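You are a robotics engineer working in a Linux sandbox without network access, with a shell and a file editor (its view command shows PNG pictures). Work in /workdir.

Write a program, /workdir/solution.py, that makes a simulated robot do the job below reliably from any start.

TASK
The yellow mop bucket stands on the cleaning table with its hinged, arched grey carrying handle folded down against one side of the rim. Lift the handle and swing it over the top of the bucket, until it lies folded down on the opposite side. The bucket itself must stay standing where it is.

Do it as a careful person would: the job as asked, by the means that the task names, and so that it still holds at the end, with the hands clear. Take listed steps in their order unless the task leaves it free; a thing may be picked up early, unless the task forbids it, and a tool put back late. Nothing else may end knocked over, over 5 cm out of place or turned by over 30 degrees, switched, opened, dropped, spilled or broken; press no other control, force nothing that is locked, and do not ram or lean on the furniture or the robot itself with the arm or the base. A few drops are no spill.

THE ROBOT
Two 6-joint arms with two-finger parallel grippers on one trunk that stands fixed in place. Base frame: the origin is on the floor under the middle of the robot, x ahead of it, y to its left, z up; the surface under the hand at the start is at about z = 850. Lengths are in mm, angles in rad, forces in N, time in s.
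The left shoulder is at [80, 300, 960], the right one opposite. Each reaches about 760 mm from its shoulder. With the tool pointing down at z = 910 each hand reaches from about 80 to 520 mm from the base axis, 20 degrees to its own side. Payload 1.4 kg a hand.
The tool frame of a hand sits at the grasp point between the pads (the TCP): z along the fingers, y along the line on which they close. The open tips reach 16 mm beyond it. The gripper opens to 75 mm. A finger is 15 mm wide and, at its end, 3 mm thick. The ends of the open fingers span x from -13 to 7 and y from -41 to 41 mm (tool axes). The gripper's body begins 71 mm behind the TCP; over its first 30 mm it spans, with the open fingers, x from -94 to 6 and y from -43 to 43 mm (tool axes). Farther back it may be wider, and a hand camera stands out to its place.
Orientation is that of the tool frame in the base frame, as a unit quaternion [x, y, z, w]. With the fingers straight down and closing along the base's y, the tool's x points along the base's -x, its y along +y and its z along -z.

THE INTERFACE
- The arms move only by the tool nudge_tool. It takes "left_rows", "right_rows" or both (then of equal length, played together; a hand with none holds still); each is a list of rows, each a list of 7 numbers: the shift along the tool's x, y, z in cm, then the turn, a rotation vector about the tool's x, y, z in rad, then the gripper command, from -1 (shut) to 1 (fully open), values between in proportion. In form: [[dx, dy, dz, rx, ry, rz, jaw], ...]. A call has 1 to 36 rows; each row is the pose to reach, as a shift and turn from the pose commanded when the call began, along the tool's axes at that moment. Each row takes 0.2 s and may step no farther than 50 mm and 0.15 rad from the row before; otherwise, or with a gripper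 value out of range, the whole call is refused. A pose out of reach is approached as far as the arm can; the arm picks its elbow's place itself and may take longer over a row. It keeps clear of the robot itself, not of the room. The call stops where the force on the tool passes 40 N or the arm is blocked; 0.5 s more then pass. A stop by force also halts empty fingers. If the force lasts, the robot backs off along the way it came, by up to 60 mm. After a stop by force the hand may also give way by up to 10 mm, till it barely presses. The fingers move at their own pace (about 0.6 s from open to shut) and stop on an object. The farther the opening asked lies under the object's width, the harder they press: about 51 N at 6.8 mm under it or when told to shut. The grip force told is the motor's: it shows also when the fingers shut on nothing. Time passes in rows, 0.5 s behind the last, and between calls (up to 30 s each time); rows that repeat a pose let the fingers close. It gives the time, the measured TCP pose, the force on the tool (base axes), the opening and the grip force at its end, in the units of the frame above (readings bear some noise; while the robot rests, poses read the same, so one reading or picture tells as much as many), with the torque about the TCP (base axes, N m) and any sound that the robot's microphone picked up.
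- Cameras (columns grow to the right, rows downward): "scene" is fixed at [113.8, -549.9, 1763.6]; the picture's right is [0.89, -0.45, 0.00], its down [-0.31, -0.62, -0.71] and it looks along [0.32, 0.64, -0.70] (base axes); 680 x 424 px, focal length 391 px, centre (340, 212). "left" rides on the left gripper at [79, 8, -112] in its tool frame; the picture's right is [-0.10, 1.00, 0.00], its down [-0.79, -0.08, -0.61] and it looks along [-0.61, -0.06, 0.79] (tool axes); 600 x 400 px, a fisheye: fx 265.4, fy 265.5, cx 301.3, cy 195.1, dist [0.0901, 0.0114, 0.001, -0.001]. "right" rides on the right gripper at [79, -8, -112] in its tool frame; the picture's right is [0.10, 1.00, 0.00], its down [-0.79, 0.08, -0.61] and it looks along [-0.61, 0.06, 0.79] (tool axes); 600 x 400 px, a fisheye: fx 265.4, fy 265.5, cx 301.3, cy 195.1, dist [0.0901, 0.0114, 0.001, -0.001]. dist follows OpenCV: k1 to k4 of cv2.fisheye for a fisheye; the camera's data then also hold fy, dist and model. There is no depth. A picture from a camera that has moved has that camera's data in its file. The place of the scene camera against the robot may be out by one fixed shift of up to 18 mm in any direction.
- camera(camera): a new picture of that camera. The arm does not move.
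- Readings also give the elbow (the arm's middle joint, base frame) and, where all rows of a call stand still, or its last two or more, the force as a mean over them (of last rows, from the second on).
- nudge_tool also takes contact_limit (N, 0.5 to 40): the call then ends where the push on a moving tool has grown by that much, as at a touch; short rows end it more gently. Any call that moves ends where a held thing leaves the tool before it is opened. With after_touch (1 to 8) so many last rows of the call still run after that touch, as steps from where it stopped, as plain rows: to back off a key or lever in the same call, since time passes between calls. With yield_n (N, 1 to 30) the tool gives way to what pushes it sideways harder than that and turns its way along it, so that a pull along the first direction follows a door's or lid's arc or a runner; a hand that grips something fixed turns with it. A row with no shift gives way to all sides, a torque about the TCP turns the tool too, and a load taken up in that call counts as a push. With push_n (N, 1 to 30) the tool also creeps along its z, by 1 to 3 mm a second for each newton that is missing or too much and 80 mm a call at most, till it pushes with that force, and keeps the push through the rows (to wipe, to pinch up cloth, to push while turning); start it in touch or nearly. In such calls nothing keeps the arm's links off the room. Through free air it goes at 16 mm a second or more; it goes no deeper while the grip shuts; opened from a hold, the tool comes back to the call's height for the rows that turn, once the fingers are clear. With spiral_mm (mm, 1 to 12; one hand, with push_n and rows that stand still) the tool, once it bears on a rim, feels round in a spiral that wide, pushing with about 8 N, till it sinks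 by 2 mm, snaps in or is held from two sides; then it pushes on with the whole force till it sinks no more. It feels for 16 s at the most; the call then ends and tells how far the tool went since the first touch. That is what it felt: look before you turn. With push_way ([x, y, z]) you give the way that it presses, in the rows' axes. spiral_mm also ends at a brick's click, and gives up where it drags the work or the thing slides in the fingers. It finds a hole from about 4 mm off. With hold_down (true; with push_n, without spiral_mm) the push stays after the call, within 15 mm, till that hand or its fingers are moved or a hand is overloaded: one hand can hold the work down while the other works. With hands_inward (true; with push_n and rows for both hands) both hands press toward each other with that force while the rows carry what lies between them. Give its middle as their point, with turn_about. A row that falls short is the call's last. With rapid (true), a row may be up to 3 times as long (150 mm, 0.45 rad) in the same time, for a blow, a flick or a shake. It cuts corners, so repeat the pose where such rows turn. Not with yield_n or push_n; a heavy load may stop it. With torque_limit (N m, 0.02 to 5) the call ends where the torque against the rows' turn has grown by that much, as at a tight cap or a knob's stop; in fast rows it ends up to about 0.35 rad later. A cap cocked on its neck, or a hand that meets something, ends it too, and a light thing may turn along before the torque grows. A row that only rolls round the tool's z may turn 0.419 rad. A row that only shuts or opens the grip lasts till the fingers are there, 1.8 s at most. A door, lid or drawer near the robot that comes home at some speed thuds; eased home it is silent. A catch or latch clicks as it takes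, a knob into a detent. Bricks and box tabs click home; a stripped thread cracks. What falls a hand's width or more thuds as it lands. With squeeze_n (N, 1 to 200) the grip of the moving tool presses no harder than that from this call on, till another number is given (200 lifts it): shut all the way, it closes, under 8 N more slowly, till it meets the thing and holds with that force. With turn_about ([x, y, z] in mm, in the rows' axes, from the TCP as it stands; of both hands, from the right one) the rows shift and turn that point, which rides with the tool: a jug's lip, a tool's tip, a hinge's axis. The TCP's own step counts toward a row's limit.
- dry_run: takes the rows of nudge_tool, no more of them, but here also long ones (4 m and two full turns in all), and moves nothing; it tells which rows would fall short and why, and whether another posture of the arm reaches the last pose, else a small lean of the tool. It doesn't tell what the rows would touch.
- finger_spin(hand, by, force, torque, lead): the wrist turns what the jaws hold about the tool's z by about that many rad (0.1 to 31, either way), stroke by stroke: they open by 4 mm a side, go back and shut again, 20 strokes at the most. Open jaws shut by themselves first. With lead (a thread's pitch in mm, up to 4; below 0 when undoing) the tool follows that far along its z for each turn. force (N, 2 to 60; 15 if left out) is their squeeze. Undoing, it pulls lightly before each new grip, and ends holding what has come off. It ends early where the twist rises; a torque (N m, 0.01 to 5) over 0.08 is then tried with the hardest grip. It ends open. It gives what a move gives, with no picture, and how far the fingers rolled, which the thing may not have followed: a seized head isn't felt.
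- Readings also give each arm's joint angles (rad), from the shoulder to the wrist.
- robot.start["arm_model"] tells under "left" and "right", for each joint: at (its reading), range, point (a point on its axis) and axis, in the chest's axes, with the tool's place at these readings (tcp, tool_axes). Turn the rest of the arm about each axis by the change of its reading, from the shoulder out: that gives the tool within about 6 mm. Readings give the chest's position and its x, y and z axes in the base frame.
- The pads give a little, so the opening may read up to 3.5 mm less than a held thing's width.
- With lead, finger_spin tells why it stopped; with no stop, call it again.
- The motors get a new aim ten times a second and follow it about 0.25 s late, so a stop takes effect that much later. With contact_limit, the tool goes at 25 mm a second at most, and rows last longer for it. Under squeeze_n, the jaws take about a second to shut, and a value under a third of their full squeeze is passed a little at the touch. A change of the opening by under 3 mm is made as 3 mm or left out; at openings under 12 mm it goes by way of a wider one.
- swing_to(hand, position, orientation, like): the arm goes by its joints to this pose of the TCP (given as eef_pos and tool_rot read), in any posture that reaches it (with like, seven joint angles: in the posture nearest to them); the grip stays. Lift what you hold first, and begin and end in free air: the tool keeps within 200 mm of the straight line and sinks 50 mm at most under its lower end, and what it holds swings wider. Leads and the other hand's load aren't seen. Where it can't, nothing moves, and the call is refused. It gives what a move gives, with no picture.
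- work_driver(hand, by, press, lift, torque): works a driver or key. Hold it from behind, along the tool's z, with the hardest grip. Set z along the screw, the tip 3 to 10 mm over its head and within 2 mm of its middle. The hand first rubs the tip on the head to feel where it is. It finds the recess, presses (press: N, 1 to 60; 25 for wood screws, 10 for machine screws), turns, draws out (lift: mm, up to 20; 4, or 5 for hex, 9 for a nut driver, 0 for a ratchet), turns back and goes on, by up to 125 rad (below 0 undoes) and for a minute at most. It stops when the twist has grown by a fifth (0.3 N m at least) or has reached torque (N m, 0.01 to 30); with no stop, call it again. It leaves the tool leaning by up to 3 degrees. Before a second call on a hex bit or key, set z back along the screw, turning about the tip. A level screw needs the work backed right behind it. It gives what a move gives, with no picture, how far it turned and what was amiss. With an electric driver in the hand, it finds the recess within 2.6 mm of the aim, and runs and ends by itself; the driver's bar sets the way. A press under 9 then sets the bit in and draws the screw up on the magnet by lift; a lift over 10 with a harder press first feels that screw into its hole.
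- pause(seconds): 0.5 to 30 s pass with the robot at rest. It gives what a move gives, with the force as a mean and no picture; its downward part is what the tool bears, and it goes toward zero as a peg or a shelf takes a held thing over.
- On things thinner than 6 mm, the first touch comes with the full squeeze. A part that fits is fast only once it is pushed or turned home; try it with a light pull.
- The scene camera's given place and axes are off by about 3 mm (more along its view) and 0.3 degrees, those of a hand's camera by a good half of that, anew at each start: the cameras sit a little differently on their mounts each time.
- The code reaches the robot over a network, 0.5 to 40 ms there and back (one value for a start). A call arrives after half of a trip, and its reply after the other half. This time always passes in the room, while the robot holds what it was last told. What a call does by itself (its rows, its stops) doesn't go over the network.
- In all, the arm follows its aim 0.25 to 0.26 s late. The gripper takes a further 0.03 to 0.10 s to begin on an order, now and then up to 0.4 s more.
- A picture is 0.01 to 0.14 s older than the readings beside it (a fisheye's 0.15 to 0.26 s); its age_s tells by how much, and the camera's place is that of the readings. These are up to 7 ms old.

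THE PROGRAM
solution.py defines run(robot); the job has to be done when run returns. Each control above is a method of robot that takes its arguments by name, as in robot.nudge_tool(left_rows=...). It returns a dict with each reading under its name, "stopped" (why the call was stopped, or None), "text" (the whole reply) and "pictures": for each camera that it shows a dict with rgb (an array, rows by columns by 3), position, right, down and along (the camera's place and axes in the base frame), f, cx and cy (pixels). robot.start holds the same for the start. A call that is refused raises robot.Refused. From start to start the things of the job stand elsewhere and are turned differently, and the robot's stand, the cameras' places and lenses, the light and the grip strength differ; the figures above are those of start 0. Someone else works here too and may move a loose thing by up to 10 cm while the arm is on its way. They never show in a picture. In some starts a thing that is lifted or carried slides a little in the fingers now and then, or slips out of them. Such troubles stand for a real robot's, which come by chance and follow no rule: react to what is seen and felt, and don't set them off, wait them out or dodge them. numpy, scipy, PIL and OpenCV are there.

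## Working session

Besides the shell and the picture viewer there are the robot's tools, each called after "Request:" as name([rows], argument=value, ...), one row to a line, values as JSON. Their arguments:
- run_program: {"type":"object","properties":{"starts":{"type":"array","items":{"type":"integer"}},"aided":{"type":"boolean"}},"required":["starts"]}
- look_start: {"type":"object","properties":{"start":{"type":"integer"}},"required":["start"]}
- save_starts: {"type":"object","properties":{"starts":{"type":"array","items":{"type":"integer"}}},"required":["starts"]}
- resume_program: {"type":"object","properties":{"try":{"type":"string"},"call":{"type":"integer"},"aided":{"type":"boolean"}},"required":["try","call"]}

Start 0 reads:
clock: 0.0
left_eef_pos: [395.6, 297.4, 887.0]
left_tool_rot: [0.004, 1.0, -0.003, -0.003]
left_wrist_force: [-0.6, -0.9, -0.4]
left_ft_torque: [0.0, -0.01, -0.02]
left_grip_width: 75.0
left_grasp_force: 0.0
left_joint angles: [0.005, 0.464, 0.0, 1.623, 1.059, 1.564, -0.003]
left_elbow: [197.9, 298.8, 1195.9]
right_eef_pos: [397.1, -300.7, 884.1]
right_tool_rot: [0.0, 1.0, 0.003, 0.0]
right_wrist_force: [-0.9, 0.1, 0.0]
right_ft_torque: [0.04, -0.02, -0.02]
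right_grip_width: 75.0
right_grasp_force: 0.0
right_joint angles: [-0.005, 0.468, 0.0, 1.628, 1.044, 1.564, -0.005]
right_elbow: [199.1, -300.9, 1196.0]
chest position: [0.1, 0.0, 960.0]
chest axes: [[1.0, 0.0, 0.0], [0.0, 1.0, 0.0], [0.0, 0.0, 1.0]]
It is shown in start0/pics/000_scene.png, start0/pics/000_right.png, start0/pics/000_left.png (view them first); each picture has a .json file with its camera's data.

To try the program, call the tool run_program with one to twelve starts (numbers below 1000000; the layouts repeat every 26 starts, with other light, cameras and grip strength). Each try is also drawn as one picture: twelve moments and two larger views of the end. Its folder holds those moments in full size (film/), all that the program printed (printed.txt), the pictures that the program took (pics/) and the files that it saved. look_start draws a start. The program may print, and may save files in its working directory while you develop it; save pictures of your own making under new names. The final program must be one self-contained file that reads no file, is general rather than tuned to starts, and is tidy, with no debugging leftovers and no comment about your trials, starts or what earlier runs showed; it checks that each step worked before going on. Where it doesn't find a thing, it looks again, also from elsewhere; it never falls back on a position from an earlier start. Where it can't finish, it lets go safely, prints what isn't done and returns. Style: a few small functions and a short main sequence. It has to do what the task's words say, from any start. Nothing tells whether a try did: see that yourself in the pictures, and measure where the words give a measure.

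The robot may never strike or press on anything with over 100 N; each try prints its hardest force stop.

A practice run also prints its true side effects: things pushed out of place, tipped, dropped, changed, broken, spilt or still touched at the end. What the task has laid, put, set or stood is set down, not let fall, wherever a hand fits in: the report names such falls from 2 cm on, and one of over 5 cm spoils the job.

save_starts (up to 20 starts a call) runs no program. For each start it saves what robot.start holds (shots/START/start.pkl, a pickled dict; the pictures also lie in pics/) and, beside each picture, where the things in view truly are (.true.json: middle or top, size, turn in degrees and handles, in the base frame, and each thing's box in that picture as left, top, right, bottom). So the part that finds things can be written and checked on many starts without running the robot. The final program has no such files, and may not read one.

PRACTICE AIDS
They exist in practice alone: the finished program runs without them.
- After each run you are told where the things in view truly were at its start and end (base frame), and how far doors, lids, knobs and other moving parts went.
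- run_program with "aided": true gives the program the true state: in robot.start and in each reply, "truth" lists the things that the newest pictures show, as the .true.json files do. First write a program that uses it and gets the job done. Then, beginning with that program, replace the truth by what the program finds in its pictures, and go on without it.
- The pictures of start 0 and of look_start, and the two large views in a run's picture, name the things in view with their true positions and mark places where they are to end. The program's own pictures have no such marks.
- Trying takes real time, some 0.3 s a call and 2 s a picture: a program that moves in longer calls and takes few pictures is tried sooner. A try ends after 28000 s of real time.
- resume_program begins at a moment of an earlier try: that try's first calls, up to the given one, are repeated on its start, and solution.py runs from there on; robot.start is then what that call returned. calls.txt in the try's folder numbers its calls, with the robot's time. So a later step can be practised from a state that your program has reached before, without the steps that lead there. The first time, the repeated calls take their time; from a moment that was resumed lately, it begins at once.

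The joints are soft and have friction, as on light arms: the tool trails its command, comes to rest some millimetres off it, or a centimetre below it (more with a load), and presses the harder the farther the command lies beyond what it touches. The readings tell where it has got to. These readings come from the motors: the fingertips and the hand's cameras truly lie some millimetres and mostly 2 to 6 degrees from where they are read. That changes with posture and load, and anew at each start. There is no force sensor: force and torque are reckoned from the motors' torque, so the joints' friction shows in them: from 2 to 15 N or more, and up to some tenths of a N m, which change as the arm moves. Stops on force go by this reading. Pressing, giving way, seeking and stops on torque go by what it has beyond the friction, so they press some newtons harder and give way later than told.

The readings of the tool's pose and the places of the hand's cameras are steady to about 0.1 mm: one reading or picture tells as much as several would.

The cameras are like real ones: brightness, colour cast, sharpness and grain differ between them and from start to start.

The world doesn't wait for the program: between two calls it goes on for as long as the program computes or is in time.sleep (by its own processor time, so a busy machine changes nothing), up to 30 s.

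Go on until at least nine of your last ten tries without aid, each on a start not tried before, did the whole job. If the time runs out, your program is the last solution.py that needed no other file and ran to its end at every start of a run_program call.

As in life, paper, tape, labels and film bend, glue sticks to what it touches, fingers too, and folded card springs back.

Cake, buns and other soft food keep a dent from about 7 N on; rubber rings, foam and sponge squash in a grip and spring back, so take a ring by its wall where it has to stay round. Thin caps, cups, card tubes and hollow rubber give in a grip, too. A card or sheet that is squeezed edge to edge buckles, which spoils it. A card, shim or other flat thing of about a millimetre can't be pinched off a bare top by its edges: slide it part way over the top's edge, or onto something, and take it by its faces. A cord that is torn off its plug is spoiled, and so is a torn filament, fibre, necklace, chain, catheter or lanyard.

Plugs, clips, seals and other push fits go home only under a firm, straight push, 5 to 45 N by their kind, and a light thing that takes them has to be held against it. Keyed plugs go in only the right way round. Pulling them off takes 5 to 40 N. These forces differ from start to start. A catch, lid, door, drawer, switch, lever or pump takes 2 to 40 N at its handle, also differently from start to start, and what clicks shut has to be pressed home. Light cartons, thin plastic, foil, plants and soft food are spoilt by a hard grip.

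```bash
cd /workdir; ls -laR . | head -50; cat start0/pics/*.json
```

```text
.:
total 16
drwxr-xr-x  4 agent agent 4096 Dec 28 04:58 .
drwxr-xr-x 22 root  root  4096 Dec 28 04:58 ..
drwxr-xr-x  2 agent agent 4096 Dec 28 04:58 pics
drwxr-xr-x  3 agent agent 4096 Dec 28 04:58 start0

./pics:
total 8
drwxr-xr-x 2 agent agent 4096 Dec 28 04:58 .
drwxr-xr-x 4 agent agent 4096 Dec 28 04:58 ..

./start0:
total 12
drwxr-xr-x 3 agent agent 4096 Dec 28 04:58 .
drwxr-xr-x 4 agent agent 4096 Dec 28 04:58 ..
drwxr-xr-x 2 agent agent 4096 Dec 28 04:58 pics

./start0/pics:
total 1048
drwxr-xr-x 2 agent agent   4096 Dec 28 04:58 .
drwxr-xr-x 3 agent agent   4096 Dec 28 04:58 ..
-rw-r--r-- 1 agent agent    271 Jan  1  1970 000_left.json
-rw-r--r-- 1 agent agent 313280 Jan  1  1970 000_left.png
-rw-r--r-- 1 agent agent    270 Jan  1  1970 000_right.json
-rw-r--r-- 1 agent agent 336233 Jan  1  1970 000_right.png
-rw-r--r-- 1 agent agent    197 Jan  1  1970 000_scene.json
-rw-r--r-- 1 agent agent 397108 Jan  1  1970 000_scene.png
{"position": [316.0, 306.5, 1000.4], "right": [0.1056, 0.9944, -0.0077], "down": [0.7901, -0.0791, 0.6078], "along": [0.6038, -0.0704, -0.794], "f": 265.4, "cx": 301.3, "cy": 195.1, "fy": 265.5, "dist": [0.0901, 0.0114, 0.001, -0.001], "model": "fisheye", "age_s": 0.196}{"position": [318.4, -310.2, 996.2], "right": [-0.0975, 0.9952, 0.0077], "down": [0.7873, 0.0723, 0.6123], "along": [0.6088, 0.0658, -0.7906], "f": 265.4, "cx": 301.3, "cy": 195.1, "fy": 265.5, "dist": [0.0901, 0.0114, 0.001, -0.001], "model": "fisheye", "age_s": 0.205}{"position": [113.8, -549.9, 1763.6], "right": [0.8931, -0.4498, 0.0], "down": [-0.3146, -0.6247, -0.7147], "along": [0.3214, 0.6383, -0.6995], "f": 390.9, "cx": 340.0, "cy": 212.0, "age_s": 0.111}
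```

View /workdir/start0/pics/000_scene.png

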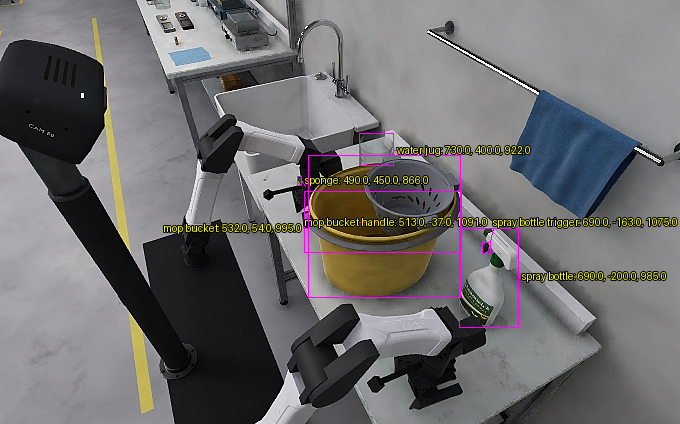

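View /workdir/start0/pics/000_right.png

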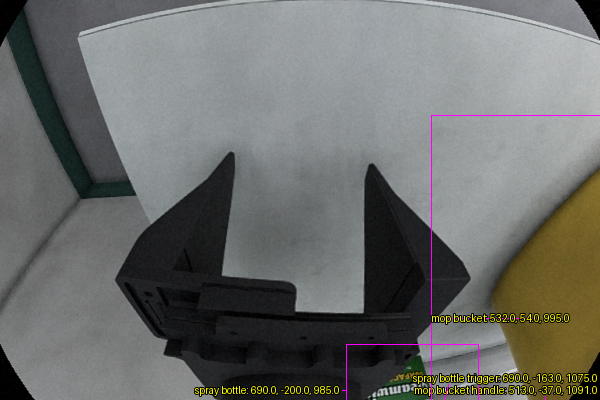

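View /workdir/start0/pics/000_left.png

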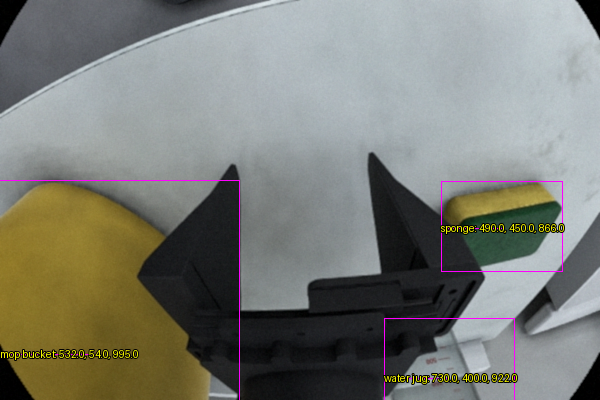

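Request:
save_starts(starts=[0,1,2,3,4,5,6,7,8,9,10,11,12,13,14,15,16,17,18,19])

```text
shots/0: start.pkl, pics/000_scene.true.json, pics/000_right.true.json, pics/000_left.true.json
shots/1: start.pkl, pics/000_scene.true.json, pics/000_right.true.json, pics/000_left.true.json
shots/2: start.pkl, pics/000_scene.true.json, pics/000_right.true.json, pics/000_left.true.json
shots/3: start.pkl, pics/000_scene.true.json, pics/000_right.true.json, pics/000_left.true.json
shots/4: start.pkl, pics/000_scene.true.json, pics/000_right.true.json, pics/000_left.true.json
shots/5: start.pkl, pics/000_scene.true.json, pics/000_right.true.json, pics/000_left.true.json
shots/6: start.pkl, pics/000_scene.true.json, pics/000_right.true.json, pics/000_left.true.json
shots/7: start.pkl, pics/000_scene.true.json, pics/000_right.true.json, pics/000_left.true.json
shots/8: start.pkl, pics/000_scene.true.json, pics/000_right.true.json, pics/000_left.true.json
shots/9: start.pkl, pics/000_scene.true.json, pics/000_right.true.json, pics/000_left.true.json
shots/10: start.pkl, pics/000_scene.true.json, pics/000_right.true.json, pics/000_left.true.json
shots/11: start.pkl, pics/000_scene.true.json, pics/000_right.true.json, pics/000_left.true.json
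shots/12: start.pkl, pics/000_scene.true.json, pics/000_right.true.json, pics/000_left.true.json
shots/13: start.pkl, pics/000_scene.true.json, pics/000_right.true.json, pics/000_left.true.json
shots/14: start.pkl, pics/000_scene.true.json, pics/000_right.true.json, pics/000_left.true.json
shots/15: start.pkl, pics/000_scene.true.json, pics/000_right.true.json, pics/000_left.true.json
shots/16: start.pkl, pics/000_scene.true.json, pics/000_right.true.json, pics/000_left.true.json
shots/17: start.pkl, pics/000_scene.true.json, pics/000_right.true.json, pics/000_left.true.json
shots/18: start.pkl, pics/000_scene.true.json, pics/000_right.true.json, pics/000_left.true.json
shots/19: start.pkl, pics/000_scene.true.json, pics/000_right.true.json, pics/000_left.true.json
```

```bash
cd /workdir; ls -R shots | head -40; nproc; free -g; python3 -c "import cv2,scipy,numpy;print(cv2.__version__,scipy.__version__,numpy.__version__)"; pip list 2>/dev/null
```

```text
shots:
0
1
10
11
12
13
14
15
16
17
18
19
2
3
4
5
6
7
8
9

shots/0:
pics
start.pkl

shots/0/pics:
000_left.json
000_left.png
000_left.true.json
000_right.json
000_right.png
000_right.true.json
000_scene.json
000_scene.png
000_scene.true.json

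shots/1:
pics
start.pkl
2
               total        used        free      shared  buff/cache   available
Mem:               3           0           3           0           0           3
Swap:              0           0           0
4.12.0 1.16.1 2.3.5
```

```bash
cd /workdir; cat shots/0/pics/000_scene.true.json; echo; python3 -c "
import pickle,pprint
s=pickle.load(open('shots/0/start.pkl','rb'))
for k,v in s.items():
    if k=='pictures':
        for c,p in v.items(): print(c,{a:(b if a!='rgb' else b.shape) for a,b in p.items()})
    else: print(k); pprint.pprint(v,width=200)
"; python3 -c "import matplotlib; print(matplotlib.__version__)"; python3 --version
```

```text
{"time_s": 0.0, "things": [{"name": "mop bucket handle", "centre": [513.0, -37.0, 1091.0], "handles": [[502.0, -86.0, 1089.0]], "moves": "turns", "axis": [0.98, -0.21, 0.0], "pivot": [532.0, 54.0, 1096.0], "now": 93.0, "shut_open": [93.0, -93.0], "box": [304, 191, 461, 252]}, {"name": "sponge", "centre": [490.0, 450.0, 866.0], "corners": [[460.0, 495.0, 853.0], [460.0, 405.0, 879.0], [520.0, 405.0, 853.0], [520.0, 495.0, 853.0]], "top_z": 882.0, "box": [297, 176, 301, 185]}, {"name": "mop bucket", "centre": [532.0, 54.0, 995.0], "size": [376.0, 273.0, 290.0], "yaw": -12.0, "tilt": 0, "foot_top_z": [850.0, 1140.0], "box": [308, 155, 460, 297]}, {"name": "spray bottle", "centre": [690.0, -200.0, 985.0], "size": [111.0, 58.0, 270.0], "yaw": -90.0, "tilt": 0, "foot_top_z": [850.0, 1120.0], "box": [459, 228, 518, 327]}, {"name": "water jug", "centre": [730.0, 400.0, 922.0], "size": [173.0, 120.0, 145.0], "yaw": -90.0, "tilt": 0, "foot_top_z": [850.0, 995.0], "handles": [[730.0, 320.0, 930.0]], "box": [359, 133, 393, 165]}, {"name": "spray bottle trigger", "centre": [690.0, -163.0, 1075.0], "handles": [[690.0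, -156.0, 1070.0]], "moves": "turns", "axis": [-1.0, 0.0, 0.0], "pivot": [690.0, -167.0, 1098.0], "now": -0.0, "shut_open": [0.0, 20.0], "box": [482, 242, 490, 253]}]}
stopped
None
text
('clock: 0.0\n'
 'left_eef_pos: [395.6, 297.4, 887.0]\n'
 'left_tool_rot: [0.004, 1.0, -0.003, -0.003]\n'
 'left_wrist_force: [-0.6, -0.9, -0.4]\n'
 'left_ft_torque: [0.0, -0.01, -0.02]\n'
 'left_grip_width: 75.0\n'
 'left_grasp_force: 0.0\n'
 'left_joint angles: [0.005, 0.464, 0.0, 1.623, 1.059, 1.564, -0.003]\n'
 'left_elbow: [197.9, 298.8, 1195.9]\n'
 'right_eef_pos: [397.1, -300.7, 884.1]\n'
 'right_tool_rot: [0.0, 1.0, 0.003, 0.0]\n'
 'right_wrist_force: [-0.9, 0.1, 0.0]\n'
 'right_ft_torque: [0.04, -0.02, -0.02]\n'
 'right_grip_width: 75.0\n'
 'right_grasp_force: 0.0\n'
 'right_joint angles: [-0.005, 0.468, 0.0, 1.628, 1.044, 1.564, -0.005]\n'
 'right_elbow: [199.1, -300.9, 1196.0]\n'
 'chest position: [0.1, 0.0, 960.0]\n'
 'chest axes: [[1.0, 0.0, 0.0], [0.0, 1.0, 0.0], [0.0, 0.0, 1.0]]')
clock
0.0
left_eef_pos
[395.6, 297.4, 887.0]
left_tool_rot
[0.004, 1.0, -0.003, -0.003]
left_wrist_force
[-0.6, -0.9, -0.4]
left_ft_torque
[0.0, -0.01, -0.02]
left_grip_width
75.0
left_grasp_force
0.0
left_joint angles
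[0.005, 0.464, 0.0, 1.623, 1.059, 1.564, -0.003]
left_elbow
[197.9, 298.8, 1195.9]
right_eef_pos
[397.1, -300.7, 884.1]
right_tool_rot
[0.0, 1.0, 0.003, 0.0]
right_wrist_force
[-0.9, 0.1, 0.0]
right_ft_torque
[0.04, -0.02, -0.02]
right_grip_width
75.0
right_grasp_force
0.0
right_joint angles
[-0.005, 0.468, 0.0, 1.628, 1.044, 1.564, -0.005]
right_elbow
[199.1, -300.9, 1196.0]
chest position
[0.1, 0.0, 960.0]
chest axes
[[1.0, 0.0, 0.0], [0.0, 1.0, 0.0], [0.0, 0.0, 1.0]]
scene {'position': array([ 113.8, -549.9, 1763.6]), 'right': array([ 0.8931, -0.4498,  0.    ]), 'down': array([-0.3146, -0.6247, -0.7147]), 'along': array([ 0.3214,  0.6383, -0.6995]), 'f': 390.9, 'cx': 340.0, 'cy': 212.0, 'age_s': 0.111, 'rgb': (424, 680, 3)}
right {'position': array([ 318.4, -310.2,  996.2]), 'right': array([-0.0975,  0.9952,  0.0077]), 'down': array([0.7873, 0.0723, 0.6123]), 'along': array([ 0.6088,  0.0658, -0.7906]), 'f': 265.4, 'cx': 301.3, 'cy': 195.1, 'fy': 265.5, 'dist': array([ 0.0901,  0.0114,  0.001 , -0.001 ]), 'model': 'fisheye', 'age_s': 0.205, 'rgb': (400, 600, 3)}
left {'position': array([ 316. ,  306.5, 1000.4]), 'right': array([ 0.1056,  0.9944, -0.0077]), 'down': array([ 0.7901, -0.0791,  0.6078]), 'along': array([ 0.6038, -0.0704, -0.794 ]), 'f': 265.4, 'cx': 301.3, 'cy': 195.1, 'fy': 265.5, 'dist': array([ 0.0901,  0.0114,  0.001 , -0.001 ]), 'model': 'fisheye', 'age_s': 0.196, 'rgb': (400, 600, 3)}
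arm_model
{'left': {'at': [0.00471, 0.46443, 0.0, 1.62368, 1.05924, 1.56347, -0.00419],
          'axis': [[0.0, 0.0, -1.0], [0.0047, 1.0, 0.0], [0.0, 0.0, 0.0], [0.0047, 1.0, 0.0], [0.0047, 1.0, 0.0], [1.0, -0.0047, -0.0058], [0.0059, 0.0074, 1.0]],
          'point': [[60.0, 300.0, -40.9], [80.0, 299.9, 0.0], [80.0, 299.9, 0.0], [198.3, 299.3, 236.0], [440.9, 298.2, 167.0], [479.9, 298.0, 92.8], [440.2, 298.0, 57.7]],
          'range': [[-2.58309, 3.01942], [-1.53589, 2.05949], [0.0, 0.0], [0.03491, 3.05433], [-1.53589, 1.53589], [0.03491, 3.10669], [-2.05949, 2.05949]],
          'slides': [False, False, False, False, False, False, False],
          'tcp': [395.5, 297.4, -73.0],
          'tool_axes': [[-0.9999, 0.0088, 0.0058], [0.0088, 0.9999, -0.0074], [-0.0059, -0.0074, -1.0]]},
 'right': {'at': [-0.00576, 0.46827, 0.0, 1.62909, 1.04441, 1.56312, -0.00506],
           'axis': [[0.0, 0.0, 1.0], [0.0058, 1.0, 0.0], [0.0, 0.0, 0.0], [0.0058, 1.0, 0.0], [0.0058, 1.0, 0.0], [-1.0, 0.0058, 0.0002], [-0.0001, 0.0077, -1.0]],
           'point': [[60.0, -300.0, -40.9], [80.0, -300.1, 0.0], [80.0, -300.1, 0.0], [199.1, -300.8, 235.6], [441.1, -302.2, 164.3], [480.6, -302.4, 90.3], [441.1, -301.9, 55.0]],
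           'range': [[-2.58309, 3.01942], [-1.53589, 2.05949], [0.0, 0.0], [0.03491, 3.05433], [-1.53589, 1.53589], [0.03491, 3.10669], [-2.05949, 2.05949]],
           'slides': [False, False, False, False, False, False, False],
           'tcp': [397.1, -300.9, -76.0],
           'tool_axes': [[-1.0, 0.0007, 0.0001], [0.0007, 1.0, 0.0077], [-0.0001, 0.0077, -1.0]]}}
Python 3.13.15Traceback (most recent call last):
  File "<string>", line 1, in <module>
    import matplotlib; print(matplotlib.__version__)
    ^^^^^^^^^^^^^^^^^
ModuleNotFoundError: No module named 'matplotlib'
```

Request:
save_starts(starts=[20,21,22,23,24,25])

```text
shots/20: start.pkl, pics/000_scene.true.json, pics/000_right.true.json, pics/000_left.true.json
shots/21: start.pkl, pics/000_scene.true.json, pics/000_right.true.json, pics/000_left.true.json
shots/22: start.pkl, pics/000_scene.true.json, pics/000_right.true.json, pics/000_left.true.json
shots/23: start.pkl, pics/000_scene.true.json, pics/000_right.true.json, pics/000_left.true.json
shots/24: start.pkl, pics/000_scene.true.json, pics/000_right.true.json, pics/000_left.true.json
shots/25: start.pkl, pics/000_scene.true.json, pics/000_right.true.json, pics/000_left.true.json
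```

```bash
cd /workdir; cat > /tmp/a.py <<'E'
import json,pickle,numpy as np,cv2
ims=[]
for i in range(26):
    t=json.load(open(f'shots/{i}/pics/000_scene.true.json'))['things']
    d={x['name']:x for x in t}
    s=pickle.load(open(f'shots/{i}/start.pkl','rb'))
    b=d['mop bucket'];h=d['mop bucket handle']
    p=s['pictures']['scene']
    print(i,b['centre'],b['size'],b['yaw'],b['foot_top_z'],'|',h['handles'],h['axis'],h['pivot'],h['now'],h['shut_open'],'|',p['position'],p['f'],s['chest position'],s['left_eef_pos'],s['right_eef_pos'])
    print('     ',[(k,v['centre']) for k,v in d.items() if 'mop' not in k and 'trigger' not in k])
    im=p['rgb'][:,:,::-1].copy(); cv2.putText(im,str(i),(10,30),0,1,(0,0,255),2)
    ims.append(im)
ims+= [np.zeros_like(ims[0])]
for k in range(3):
    cv2.imwrite(f'/tmp/m{k}.png',np.vstack([np.hstack(ims[k*9+r*3:k*9+r*3+3]) for r in range(3)]))
E
python3 /tmp/a.py
```

```text
0 [532.0, 54.0, 995.0] [376.0, 273.0, 290.0] -12.0 [850.0, 1140.0] | [[502.0, -86.0, 1089.0]] [0.98, -0.21, 0.0] [532.0, 54.0, 1096.0] 93.0 [93.0, -93.0] | [ 113.8 -549.9 1763.6] 390.9 [0.1, 0.0, 960.0] [395.6, 297.4, 887.0] [397.1, -300.7, 884.1]
      [('sponge', [490.0, 450.0, 866.0]), ('spray bottle', [690.0, -200.0, 985.0]), ('water jug', [730.0, 400.0, 922.0])]
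1 [571.0, 22.0, 995.0] [376.0, 273.0, 290.0] 24.0 [850.0, 1140.0] | [[630.0, -108.0, 1089.0]] [0.91, 0.41, 0.0] [571.0, 22.0, 1096.0] 93.0 [93.0, -93.0] | [  91.4 -753.6 2046.5] 569.4 [0.2, -0.2, 960.1] [396.1, 297.7, 885.0] [398.7, -298.8, 883.7]
      [('sponge', [540.0, 400.0, 866.0]), ('spray bottle', [740.0, -250.0, 985.0]), ('water jug', [780.0, 350.0, 922.0])]
2 [570.0, 112.0, 995.0] [376.0, 273.0, 290.0] -9.0 [850.0, 1140.0] | [[548.0, -29.0, 1089.0]] [0.99, -0.16, 0.0] [570.0, 112.0, 1096.0] 93.0 [93.0, -93.0] | [ 189.6 -593.7 1736.6] 369.7 [-0.2, 0.0, 960.1] [398.7, 299.4, 885.0] [397.6, -298.7, 883.3]
      [('sponge', [490.0, 500.0, 866.0]), ('spray bottle', [690.0, -150.0, 985.0]), ('water jug', [730.0, 450.0, 922.0])]
3 [591.0, 129.0, 995.0] [376.0, 273.0, 290.0] -5.0 [850.0, 1140.0] | [[579.0, -13.0, 1089.0]] [1.0, -0.08, 0.0] [591.0, 129.0, 1096.0] 93.0 [93.0, -93.0] | [  -3.4  881.3 1855.3] 580.3 [0.1, 0.0, 960.1] [396.8, 297.6, 885.3] [397.3, -299.1, 884.0]
      [('sponge', [540.0, 450.0, 866.0]), ('spray bottle', [740.0, -200.0, 985.0]), ('water jug', [780.0, 400.0, 922.0])]
4 [519.0, 76.0, 995.0] [376.0, 273.0, 290.0] 14.0 [850.0, 1140.0] | [[553.0, -63.0, 1089.0]] [0.97, 0.24, 0.0] [519.0, 76.0, 1096.0] 93.0 [93.0, -93.0] | [-191.  -672.2 1980.3] 577.3 [0.1, 0.1, 960.0] [397.5, 299.4, 885.1] [395.9, -299.5, 884.0]
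      [('sponge', [490.0, 450.0, 866.0]), ('spray bottle', [690.0, -200.0, 985.0]), ('water jug', [730.0, 400.0, 922.0])]
5 [505.0, 34.0, 995.0] [376.0, 273.0, 290.0] 9.0 [850.0, 1140.0] | [[527.0, -107.0, 1089.0]] [0.99, 0.16, 0.0] [505.0, 34.0, 1096.0] 93.0 [93.0, -93.0] | [ -26.1 -549.2 1685.5] 410.1 [-0.0, 0.0, 960.0] [396.1, 297.5, 887.8] [396.5, -300.3, 884.1]
      [('sponge', [490.0, 450.0, 866.0]), ('spray bottle', [690.0, -200.0, 985.0]), ('water jug', [730.0, 400.0, 922.0])]
6 [529.0, 134.0, 995.0] [376.0, 273.0, 290.0] 6.0 [850.0, 1140.0] | [[543.0, -8.0, 1089.0]] [1.0, 0.1, 0.0] [529.0, 134.0, 1096.0] 93.0 [93.0, -93.0] | [  94.6 -658.5 1635.7] 381.0 [-0.1, -0.0, 960.0] [309.3, 298.2, 885.2] [397.0, -297.1, 884.4]
      [('sponge', [490.0, 450.0, 866.0]), ('spray bottle', [690.0, -200.0, 985.0]), ('water jug', [730.0, 400.0, 922.0])]
7 [526.0, 141.0, 995.0] [376.0, 273.0, 290.0] 12.0 [850.0, 1140.0] | [[555.0, 1.0, 1089.0]] [0.98, 0.21, 0.0] [526.0, 141.0, 1096.0] 93.0 [93.0, -93.0] | [  20.1 -540.1 1730.7] 388.2 [-0.1, 0.0, 959.8] [306.1, 300.2, 884.6] [396.4, -300.1, 884.1]
      [('sponge', [490.0, 500.0, 866.0]), ('spray bottle', [690.0, -150.0, 985.0])]
8 [615.0, 39.0, 995.0] [376.0, 273.0, 290.0] -1.0 [850.0, 1140.0] | [[613.0, -104.0, 1089.0]] [1.0, -0.01, 0.0] [615.0, 39.0, 1096.0] 93.0 [93.0, -93.0] | [ 108.4 -401.9 1841.5] 582.5 [-0.1, 0.0, 960.1] [396.2, 300.0, 885.6] [398.1, -301.2, 884.4]
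      [('sponge', [540.0, 400.0, 866.0]), ('spray bottle', [740.0, -250.0, 985.0]), ('water jug', [780.0, 350.0, 922.0])]
9 [584.0, 47.0, 995.0] [376.0, 273.0, 290.0] -2.0 [850.0, 1140.0] | [[580.0, -96.0, 1089.0]] [1.0, -0.03, 0.0] [584.0, 47.0, 1096.0] 93.0 [93.0, -93.0] | [ 180.5  444.3 1854.5] 430.2 [0.1, 0.1, 960.0] [396.8, 297.8, 884.6] [396.4, -300.8, 884.2]
      [('sponge', [540.0, 450.0, 866.0]), ('spray bottle', [740.0, -200.0, 985.0]), ('water jug', [780.0, 400.0, 922.0])]
10 [579.0, 15.0, 995.0] [376.0, 273.0, 290.0] 13.0 [850.0, 1140.0] | [[611.0, -124.0, 1089.0]] [0.97, 0.23, 0.0] [579.0, 15.0, 1096.0] 93.0 [93.0, -93.0] | [  36.6 -600.6 1618.2] 389.1 [-0.1, -0.1, 959.9] [399.3, 297.2, 884.9] [397.6, -299.9, 884.2]
      [('sponge', [490.0, 350.0, 866.0]), ('spray bottle', [690.0, -300.0, 985.0]), ('water jug', [730.0, 300.0, 922.0])]
11 [632.0, 53.0, 995.0] [376.0, 273.0, 290.0] -10.0 [850.0, 1140.0] | [[608.0, -88.0, 1089.0]] [0.99, -0.17, 0.0] [632.0, 53.0, 1096.0] 93.0 [93.0, -93.0] | [ 239.7  563.6 1777.6] 398.6 [-0.1, 0.0, 959.8] [399.2, 297.8, 884.9] [397.9, -300.4, 884.2]
      [('sponge', [540.0, 450.0, 866.0]), ('spray bottle', [740.0, -200.0, 985.0]), ('water jug', [780.0, 400.0, 922.0])]
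12 [588.0, -60.0, 995.0] [376.0, 273.0, 290.0] 8.0 [850.0, 1140.0] | [[608.0, -201.0, 1089.0]] [0.99, 0.14, 0.0] [588.0, -60.0, 1096.0] 93.0 [93.0, -93.0] | [-140.6 -444.2 1589.7] 417.8 [-0.0, 0.2, 960.0] [396.2, 301.0, 884.9] [393.3, -299.6, 884.2]
      [('sponge', [490.0, 350.0, 866.0]), ('spray bottle', [690.0, -300.0, 985.0]), ('water jug', [730.0, 300.0, 922.0])]
13 [559.0, 99.0, 995.0] [376.0, 273.0, 290.0] -9.0 [850.0, 1140.0] | [[537.0, -42.0, 1089.0]] [0.99, -0.15, 0.0] [559.0, 99.0, 1096.0] 93.0 [93.0, -93.0] | [  75.5  551.4 1730. ] 419.1 [-0.0, -0.1, 959.9] [398.9, 303.1, 884.9] [396.1, -298.3, 884.2]
      [('sponge', [540.0, 500.0, 866.0]), ('spray bottle', [740.0, -150.0, 985.0]), ('water jug', [780.0, 450.0, 922.0])]
14 [555.0, 44.0, 995.0] [376.0, 273.0, 290.0] -4.0 [850.0, 1140.0] | [[545.0, -98.0, 1089.0]] [1.0, -0.07, 0.0] [555.0, 44.0, 1096.0] 93.0 [93.0, -93.0] | [  24.8  399.4 1814.7] 582.5 [-0.1, -0.1, 960.1] [393.3, 297.1, 891.7] [395.3, -297.7, 885.3]
      [('sponge', [540.0, 400.0, 866.0]), ('spray bottle', [740.0, -250.0, 985.0]), ('water jug', [780.0, 350.0, 922.0])]
15 [532.0, 30.0, 995.0] [376.0, 273.0, 290.0] -11.0 [850.0, 1140.0] | [[504.0, -110.0, 1089.0]] [0.98, -0.2, 0.0] [532.0, 30.0, 1096.0] 93.0 [93.0, -93.0] | [  32.5  490.6 1772.6] 424.4 [-0.0, 0.1, 960.0] [396.7, 302.2, 885.2] [395.5, -302.4, 884.3]
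      [('sponge', [490.0, 350.0, 866.0]), ('spray bottle', [690.0, -300.0, 985.0]), ('water jug', [730.0, 300.0, 922.0])]
16 [526.0, 142.0, 995.0] [376.0, 273.0, 290.0] -5.0 [850.0, 1140.0] | [[513.0, 0.0, 1089.0]] [1.0, -0.09, 0.0] [526.0, 142.0, 1096.0] 93.0 [93.0, -93.0] | [ -29.8  746.8 2034.8] 582.5 [-0.2, -0.1, 959.8] [305.6, 302.3, 884.2] [397.3, -299.4, 884.2]
      [('sponge', [540.0, 500.0, 866.0]), ('spray bottle', [740.0, -150.0, 985.0])]
17 [528.0, 43.0, 995.0] [376.0, 273.0, 290.0] 20.0 [850.0, 1140.0] | [[576.0, -91.0, 1089.0]] [0.94, 0.34, 0.0] [528.0, 43.0, 1096.0] 93.0 [93.0, -93.0] | [ -75.7 -548.5 1612.6] 407.1 [-0.1, -0.0, 960.0] [396.7, 300.4, 885.3] [396.4, -299.0, 884.1]
      [('sponge', [490.0, 400.0, 866.0]), ('spray bottle', [690.0, -250.0, 985.0]), ('water jug', [730.0, 350.0, 922.0])]
18 [487.0, 89.0, 995.0] [376.0, 273.0, 290.0] 2.0 [850.0, 1140.0] | [[491.0, -54.0, 1089.0]] [1.0, 0.03, 0.0] [487.0, 89.0, 1096.0] 93.0 [93.0, -93.0] | [-182.8  902.3 1757.7] 582.5 [0.0, -0.1, 960.0] [396.7, 299.6, 885.6] [398.1, -298.6, 884.5]
      [('sponge', [490.0, 450.0, 866.0]), ('spray bottle', [690.0, -200.0, 985.0]), ('water jug', [730.0, 400.0, 922.0])]
19 [500.0, 144.0, 995.0] [376.0, 273.0, 290.0] 18.0 [850.0, 1140.0] | [[545.0, 8.0, 1089.0]] [0.95, 0.31, 0.0] [500.0, 144.0, 1096.0] 93.0 [93.0, -93.0] | [ 202.1 -509.7 1844.7] 380.3 [-0.1, -0.1, 960.1] [306.3, 298.2, 885.0] [397.9, -298.2, 884.3]
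      [('sponge', [490.0, 500.0, 866.0]), ('spray bottle', [690.0, -150.0, 985.0])]
20 [618.0, 22.0, 995.0] [376.0, 273.0, 290.0] 6.0 [850.0, 1140.0] | [[633.0, -120.0, 1089.0]] [0.99, 0.11, 0.0] [618.0, 22.0, 1096.0] 93.0 [93.0, -93.0] | [ 187.8 -536.8 1779.8] 385.8 [-0.0, 0.1, 959.9] [397.7, 297.9, 885.1] [393.8, -296.9, 884.5]
      [('sponge', [540.0, 400.0, 866.0]), ('spray bottle', [740.0, -250.0, 985.0]), ('water jug', [780.0, 350.0, 922.0])]
21 [579.0, 136.0, 995.0] [376.0, 273.0, 290.0] -16.0 [850.0, 1140.0] | [[541.0, -2.0, 1089.0]] [0.96, -0.27, 0.0] [579.0, 136.0, 1096.0] 93.0 [93.0, -93.0] | [  98.6  379.8 1887.5] 582.5 [-0.1, -0.0, 960.0] [307.2, 302.3, 884.7] [396.3, -298.9, 884.1]
      [('sponge', [540.0, 500.0, 866.0]), ('spray bottle', [740.0, -150.0, 985.0])]
22 [524.0, 59.0, 995.0] [376.0, 273.0, 290.0] 16.0 [850.0, 1140.0] | [[564.0, -78.0, 1089.0]] [0.96, 0.28, 0.0] [524.0, 59.0, 1096.0] 93.0 [93.0, -93.0] | [-161.7 -581.  2064.8] 582.5 [-0.1, 0.1, 960.0] [401.3, 300.6, 897.2] [397.1, -299.6, 884.3]
      [('sponge', [540.0, 400.0, 866.0]), ('spray bottle', [740.0, -250.0, 985.0]), ('water jug', [780.0, 350.0, 922.0])]
23 [533.0, 135.0, 995.0] [376.0, 273.0, 290.0] -3.0 [850.0, 1140.0] | [[525.0, -8.0, 1089.0]] [1.0, -0.06, 0.0] [533.0, 135.0, 1096.0] 93.0 [93.0, -93.0] | [-2.0000e+00  6.6290e+02  2.1129e+03] 582.5 [0.1, 0.0, 960.1] [305.7, 302.3, 884.9] [398.5, -297.6, 884.2]
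      [('sponge', [540.0, 450.0, 866.0]), ('spray bottle', [740.0, -200.0, 985.0])]
24 [502.0, 4.0, 995.0] [376.0, 273.0, 290.0] -3.0 [850.0, 1140.0] | [[494.0, -139.0, 1089.0]] [1.0, -0.06, 0.0] [502.0, 4.0, 1096.0] 93.0 [93.0, -93.0] | [   8.4  508.2 1759.1] 421.6 [0.1, 0.1, 960.1] [397.7, 302.5, 885.6] [399.4, -302.1, 884.4]
      [('sponge', [490.0, 400.0, 866.0]), ('spray bottle', [690.0, -250.0, 985.0]), ('water jug', [730.0, 350.0, 922.0])]
25 [593.0, 71.0, 995.0] [376.0, 273.0, 290.0] 4.0 [850.0, 1140.0] | [[603.0, -71.0, 1089.0]] [1.0, 0.07, 0.0] [593.0, 71.0, 1096.0] 93.0 [93.0, -93.0] | [ 169.4 -632.4 1672.2] 373.3 [-0.2, -0.1, 959.9] [398.5, 297.3, 884.8] [398.1, -298.3, 883.5]
      [('sponge', [490.0, 500.0, 866.0]), ('spray bottle', [690.0, -150.0, 985.0]), ('water jug', [730.0, 450.0, 922.0])]
```

View /tmp/m0.png

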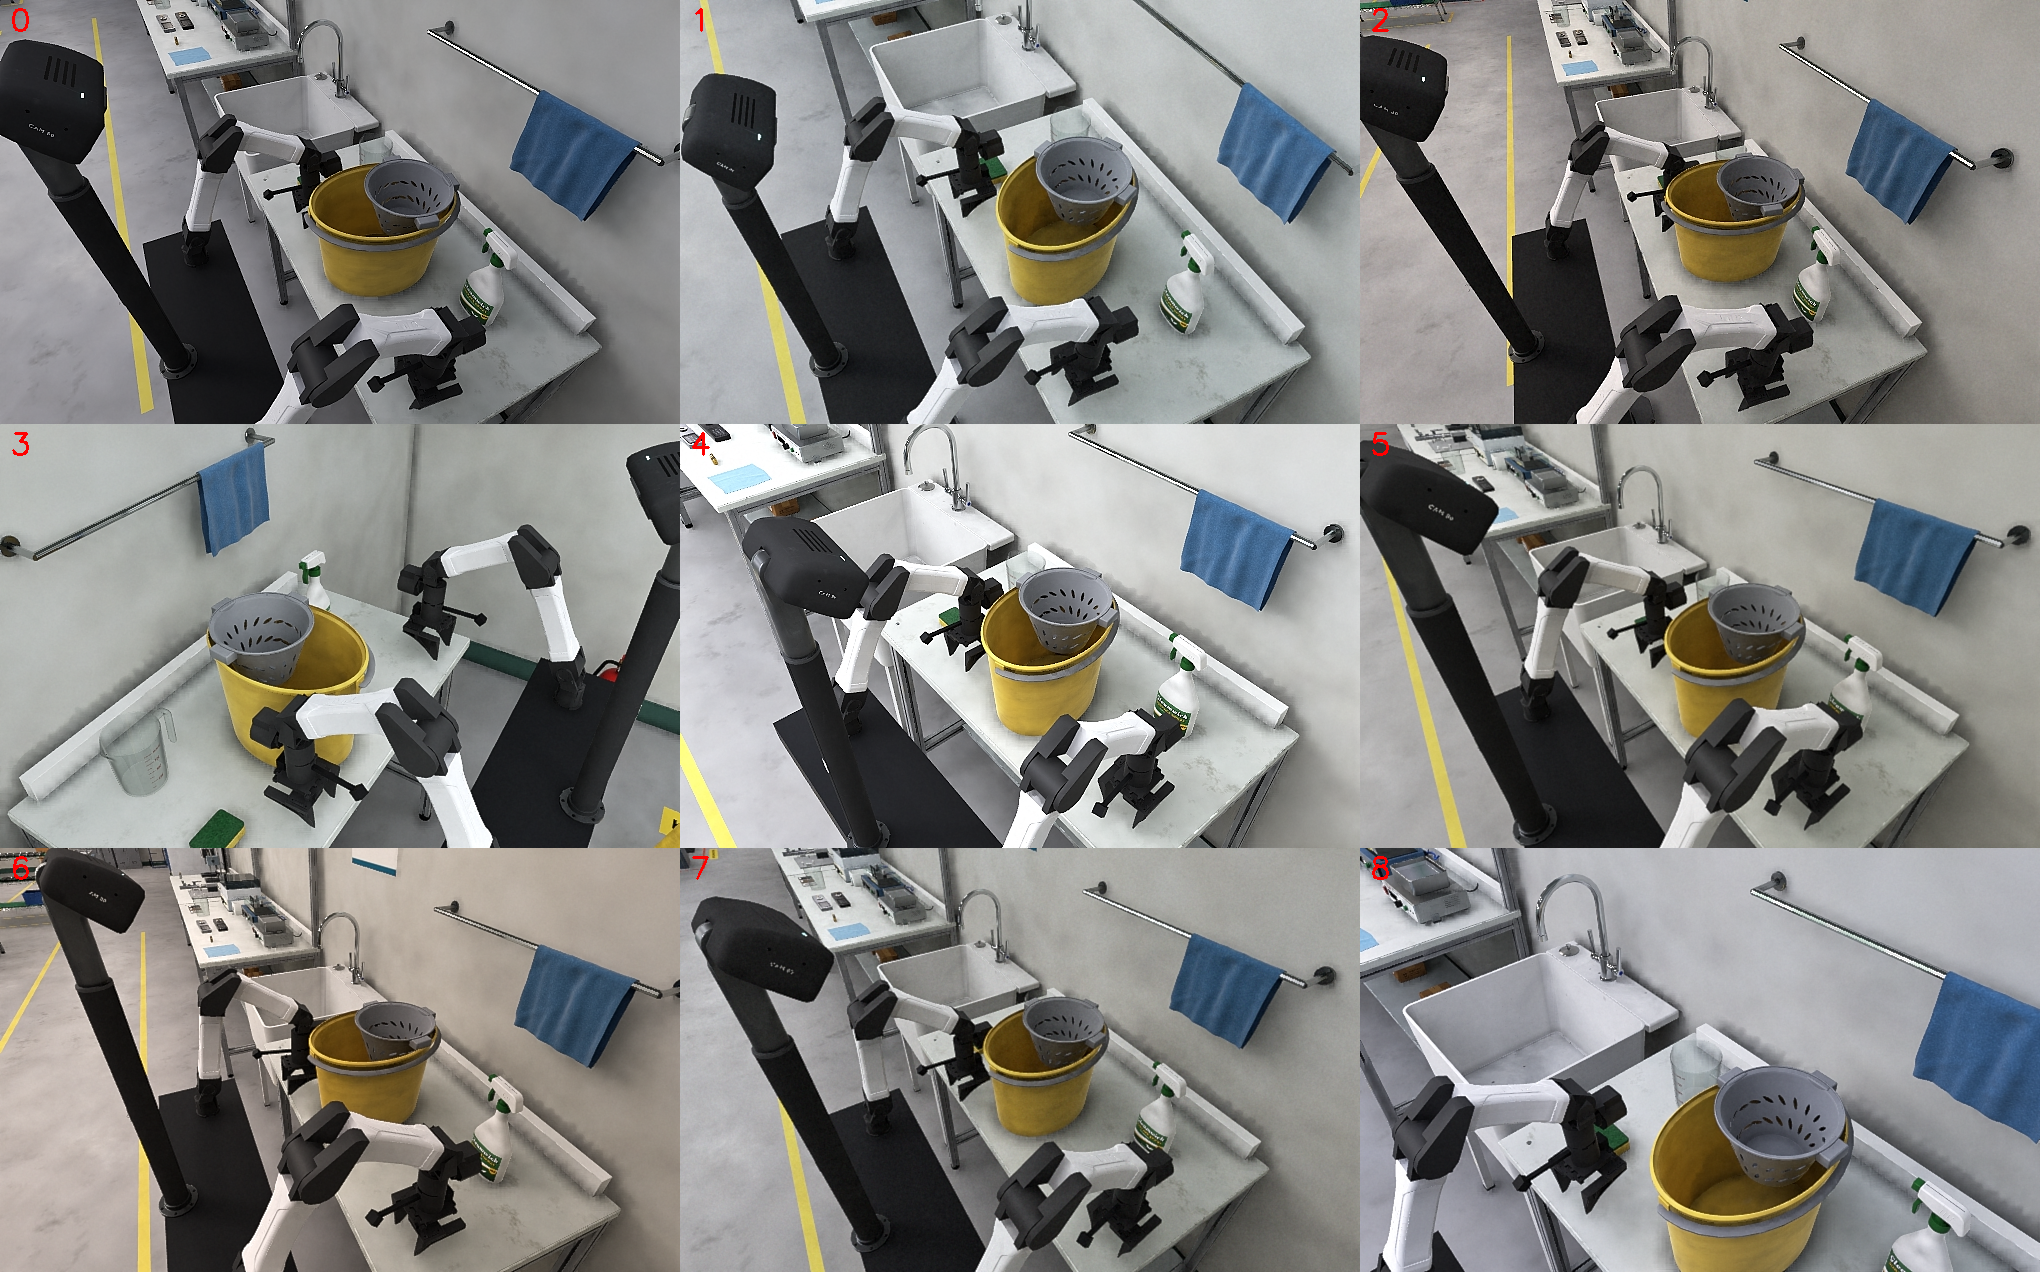

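View /tmp/m1.png

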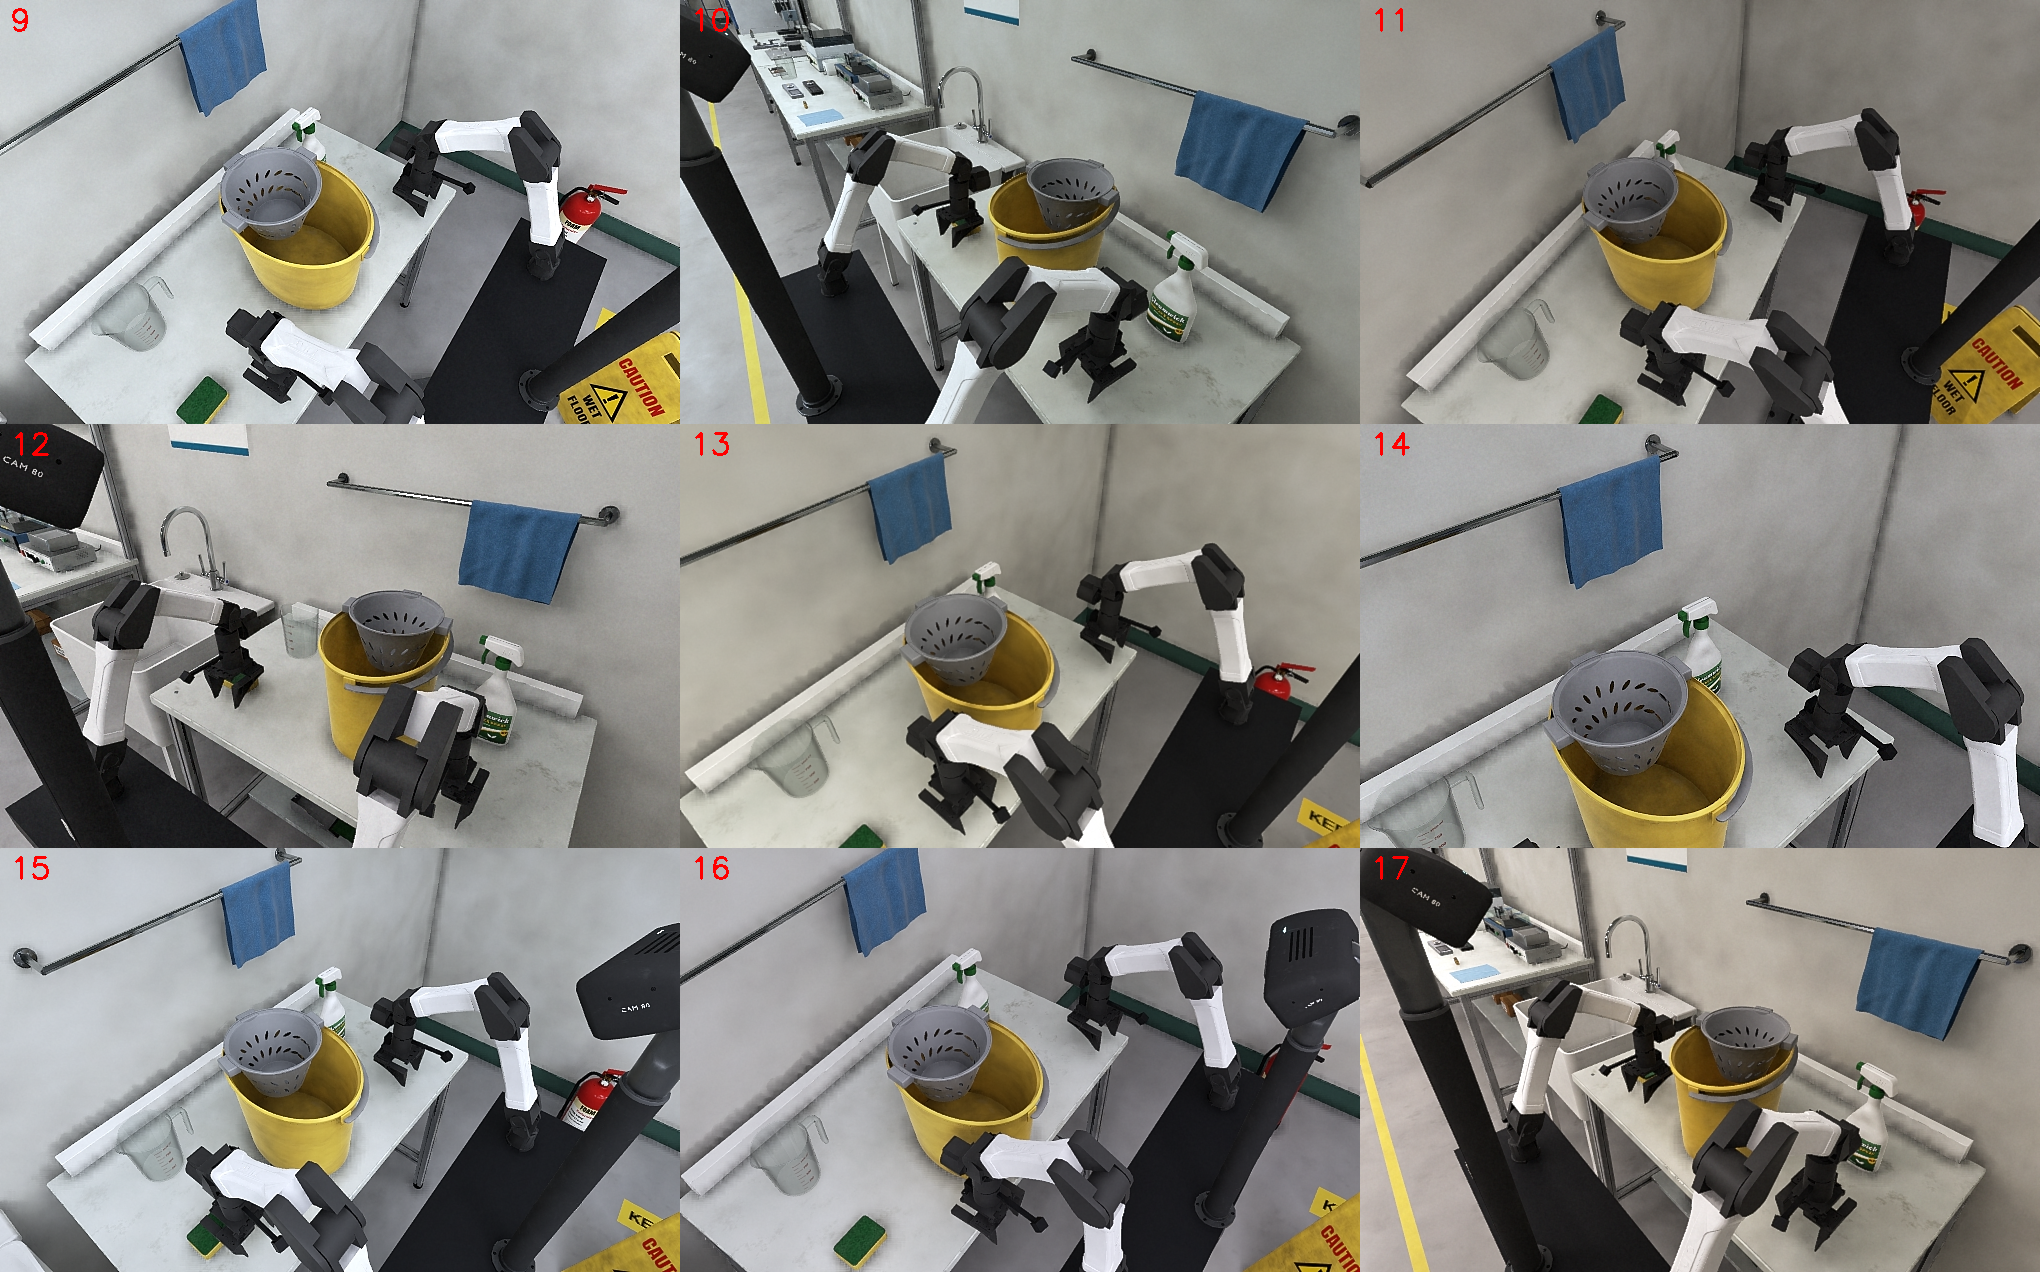

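```bash
cd /workdir; cat > /tmp/a.py <<'E'
import json,pickle,numpy as np,cv2
ims=[]
for i in [8,14,21,4,3,22]:
    t=json.load(open(f'shots/{i}/pics/000_scene.true.json'))['things']
    d={x['name']:x for x in t}
    s=pickle.load(open(f'shots/{i}/start.pkl','rb'))
    b=d['mop bucket']['box']
    cx,cy=(b[0]+b[2])/2,(b[1]+b[3])/2
    im=s['pictures']['scene']['rgb'][:,:,::-1]
    im=cv2.getRectSubPix(np.ascontiguousarray(im),(230,230),(cx,cy))
    ims.append(cv2.resize(im,None,fx=2.8,fy=2.8,interpolation=cv2.INTER_CUBIC))
cv2.imwrite('/tmp/z.png',np.vstack([np.hstack(ims[:3]),np.hstack(ims[3:])]))
E
python3 /tmp/a.py
```

```text
(no output)
```

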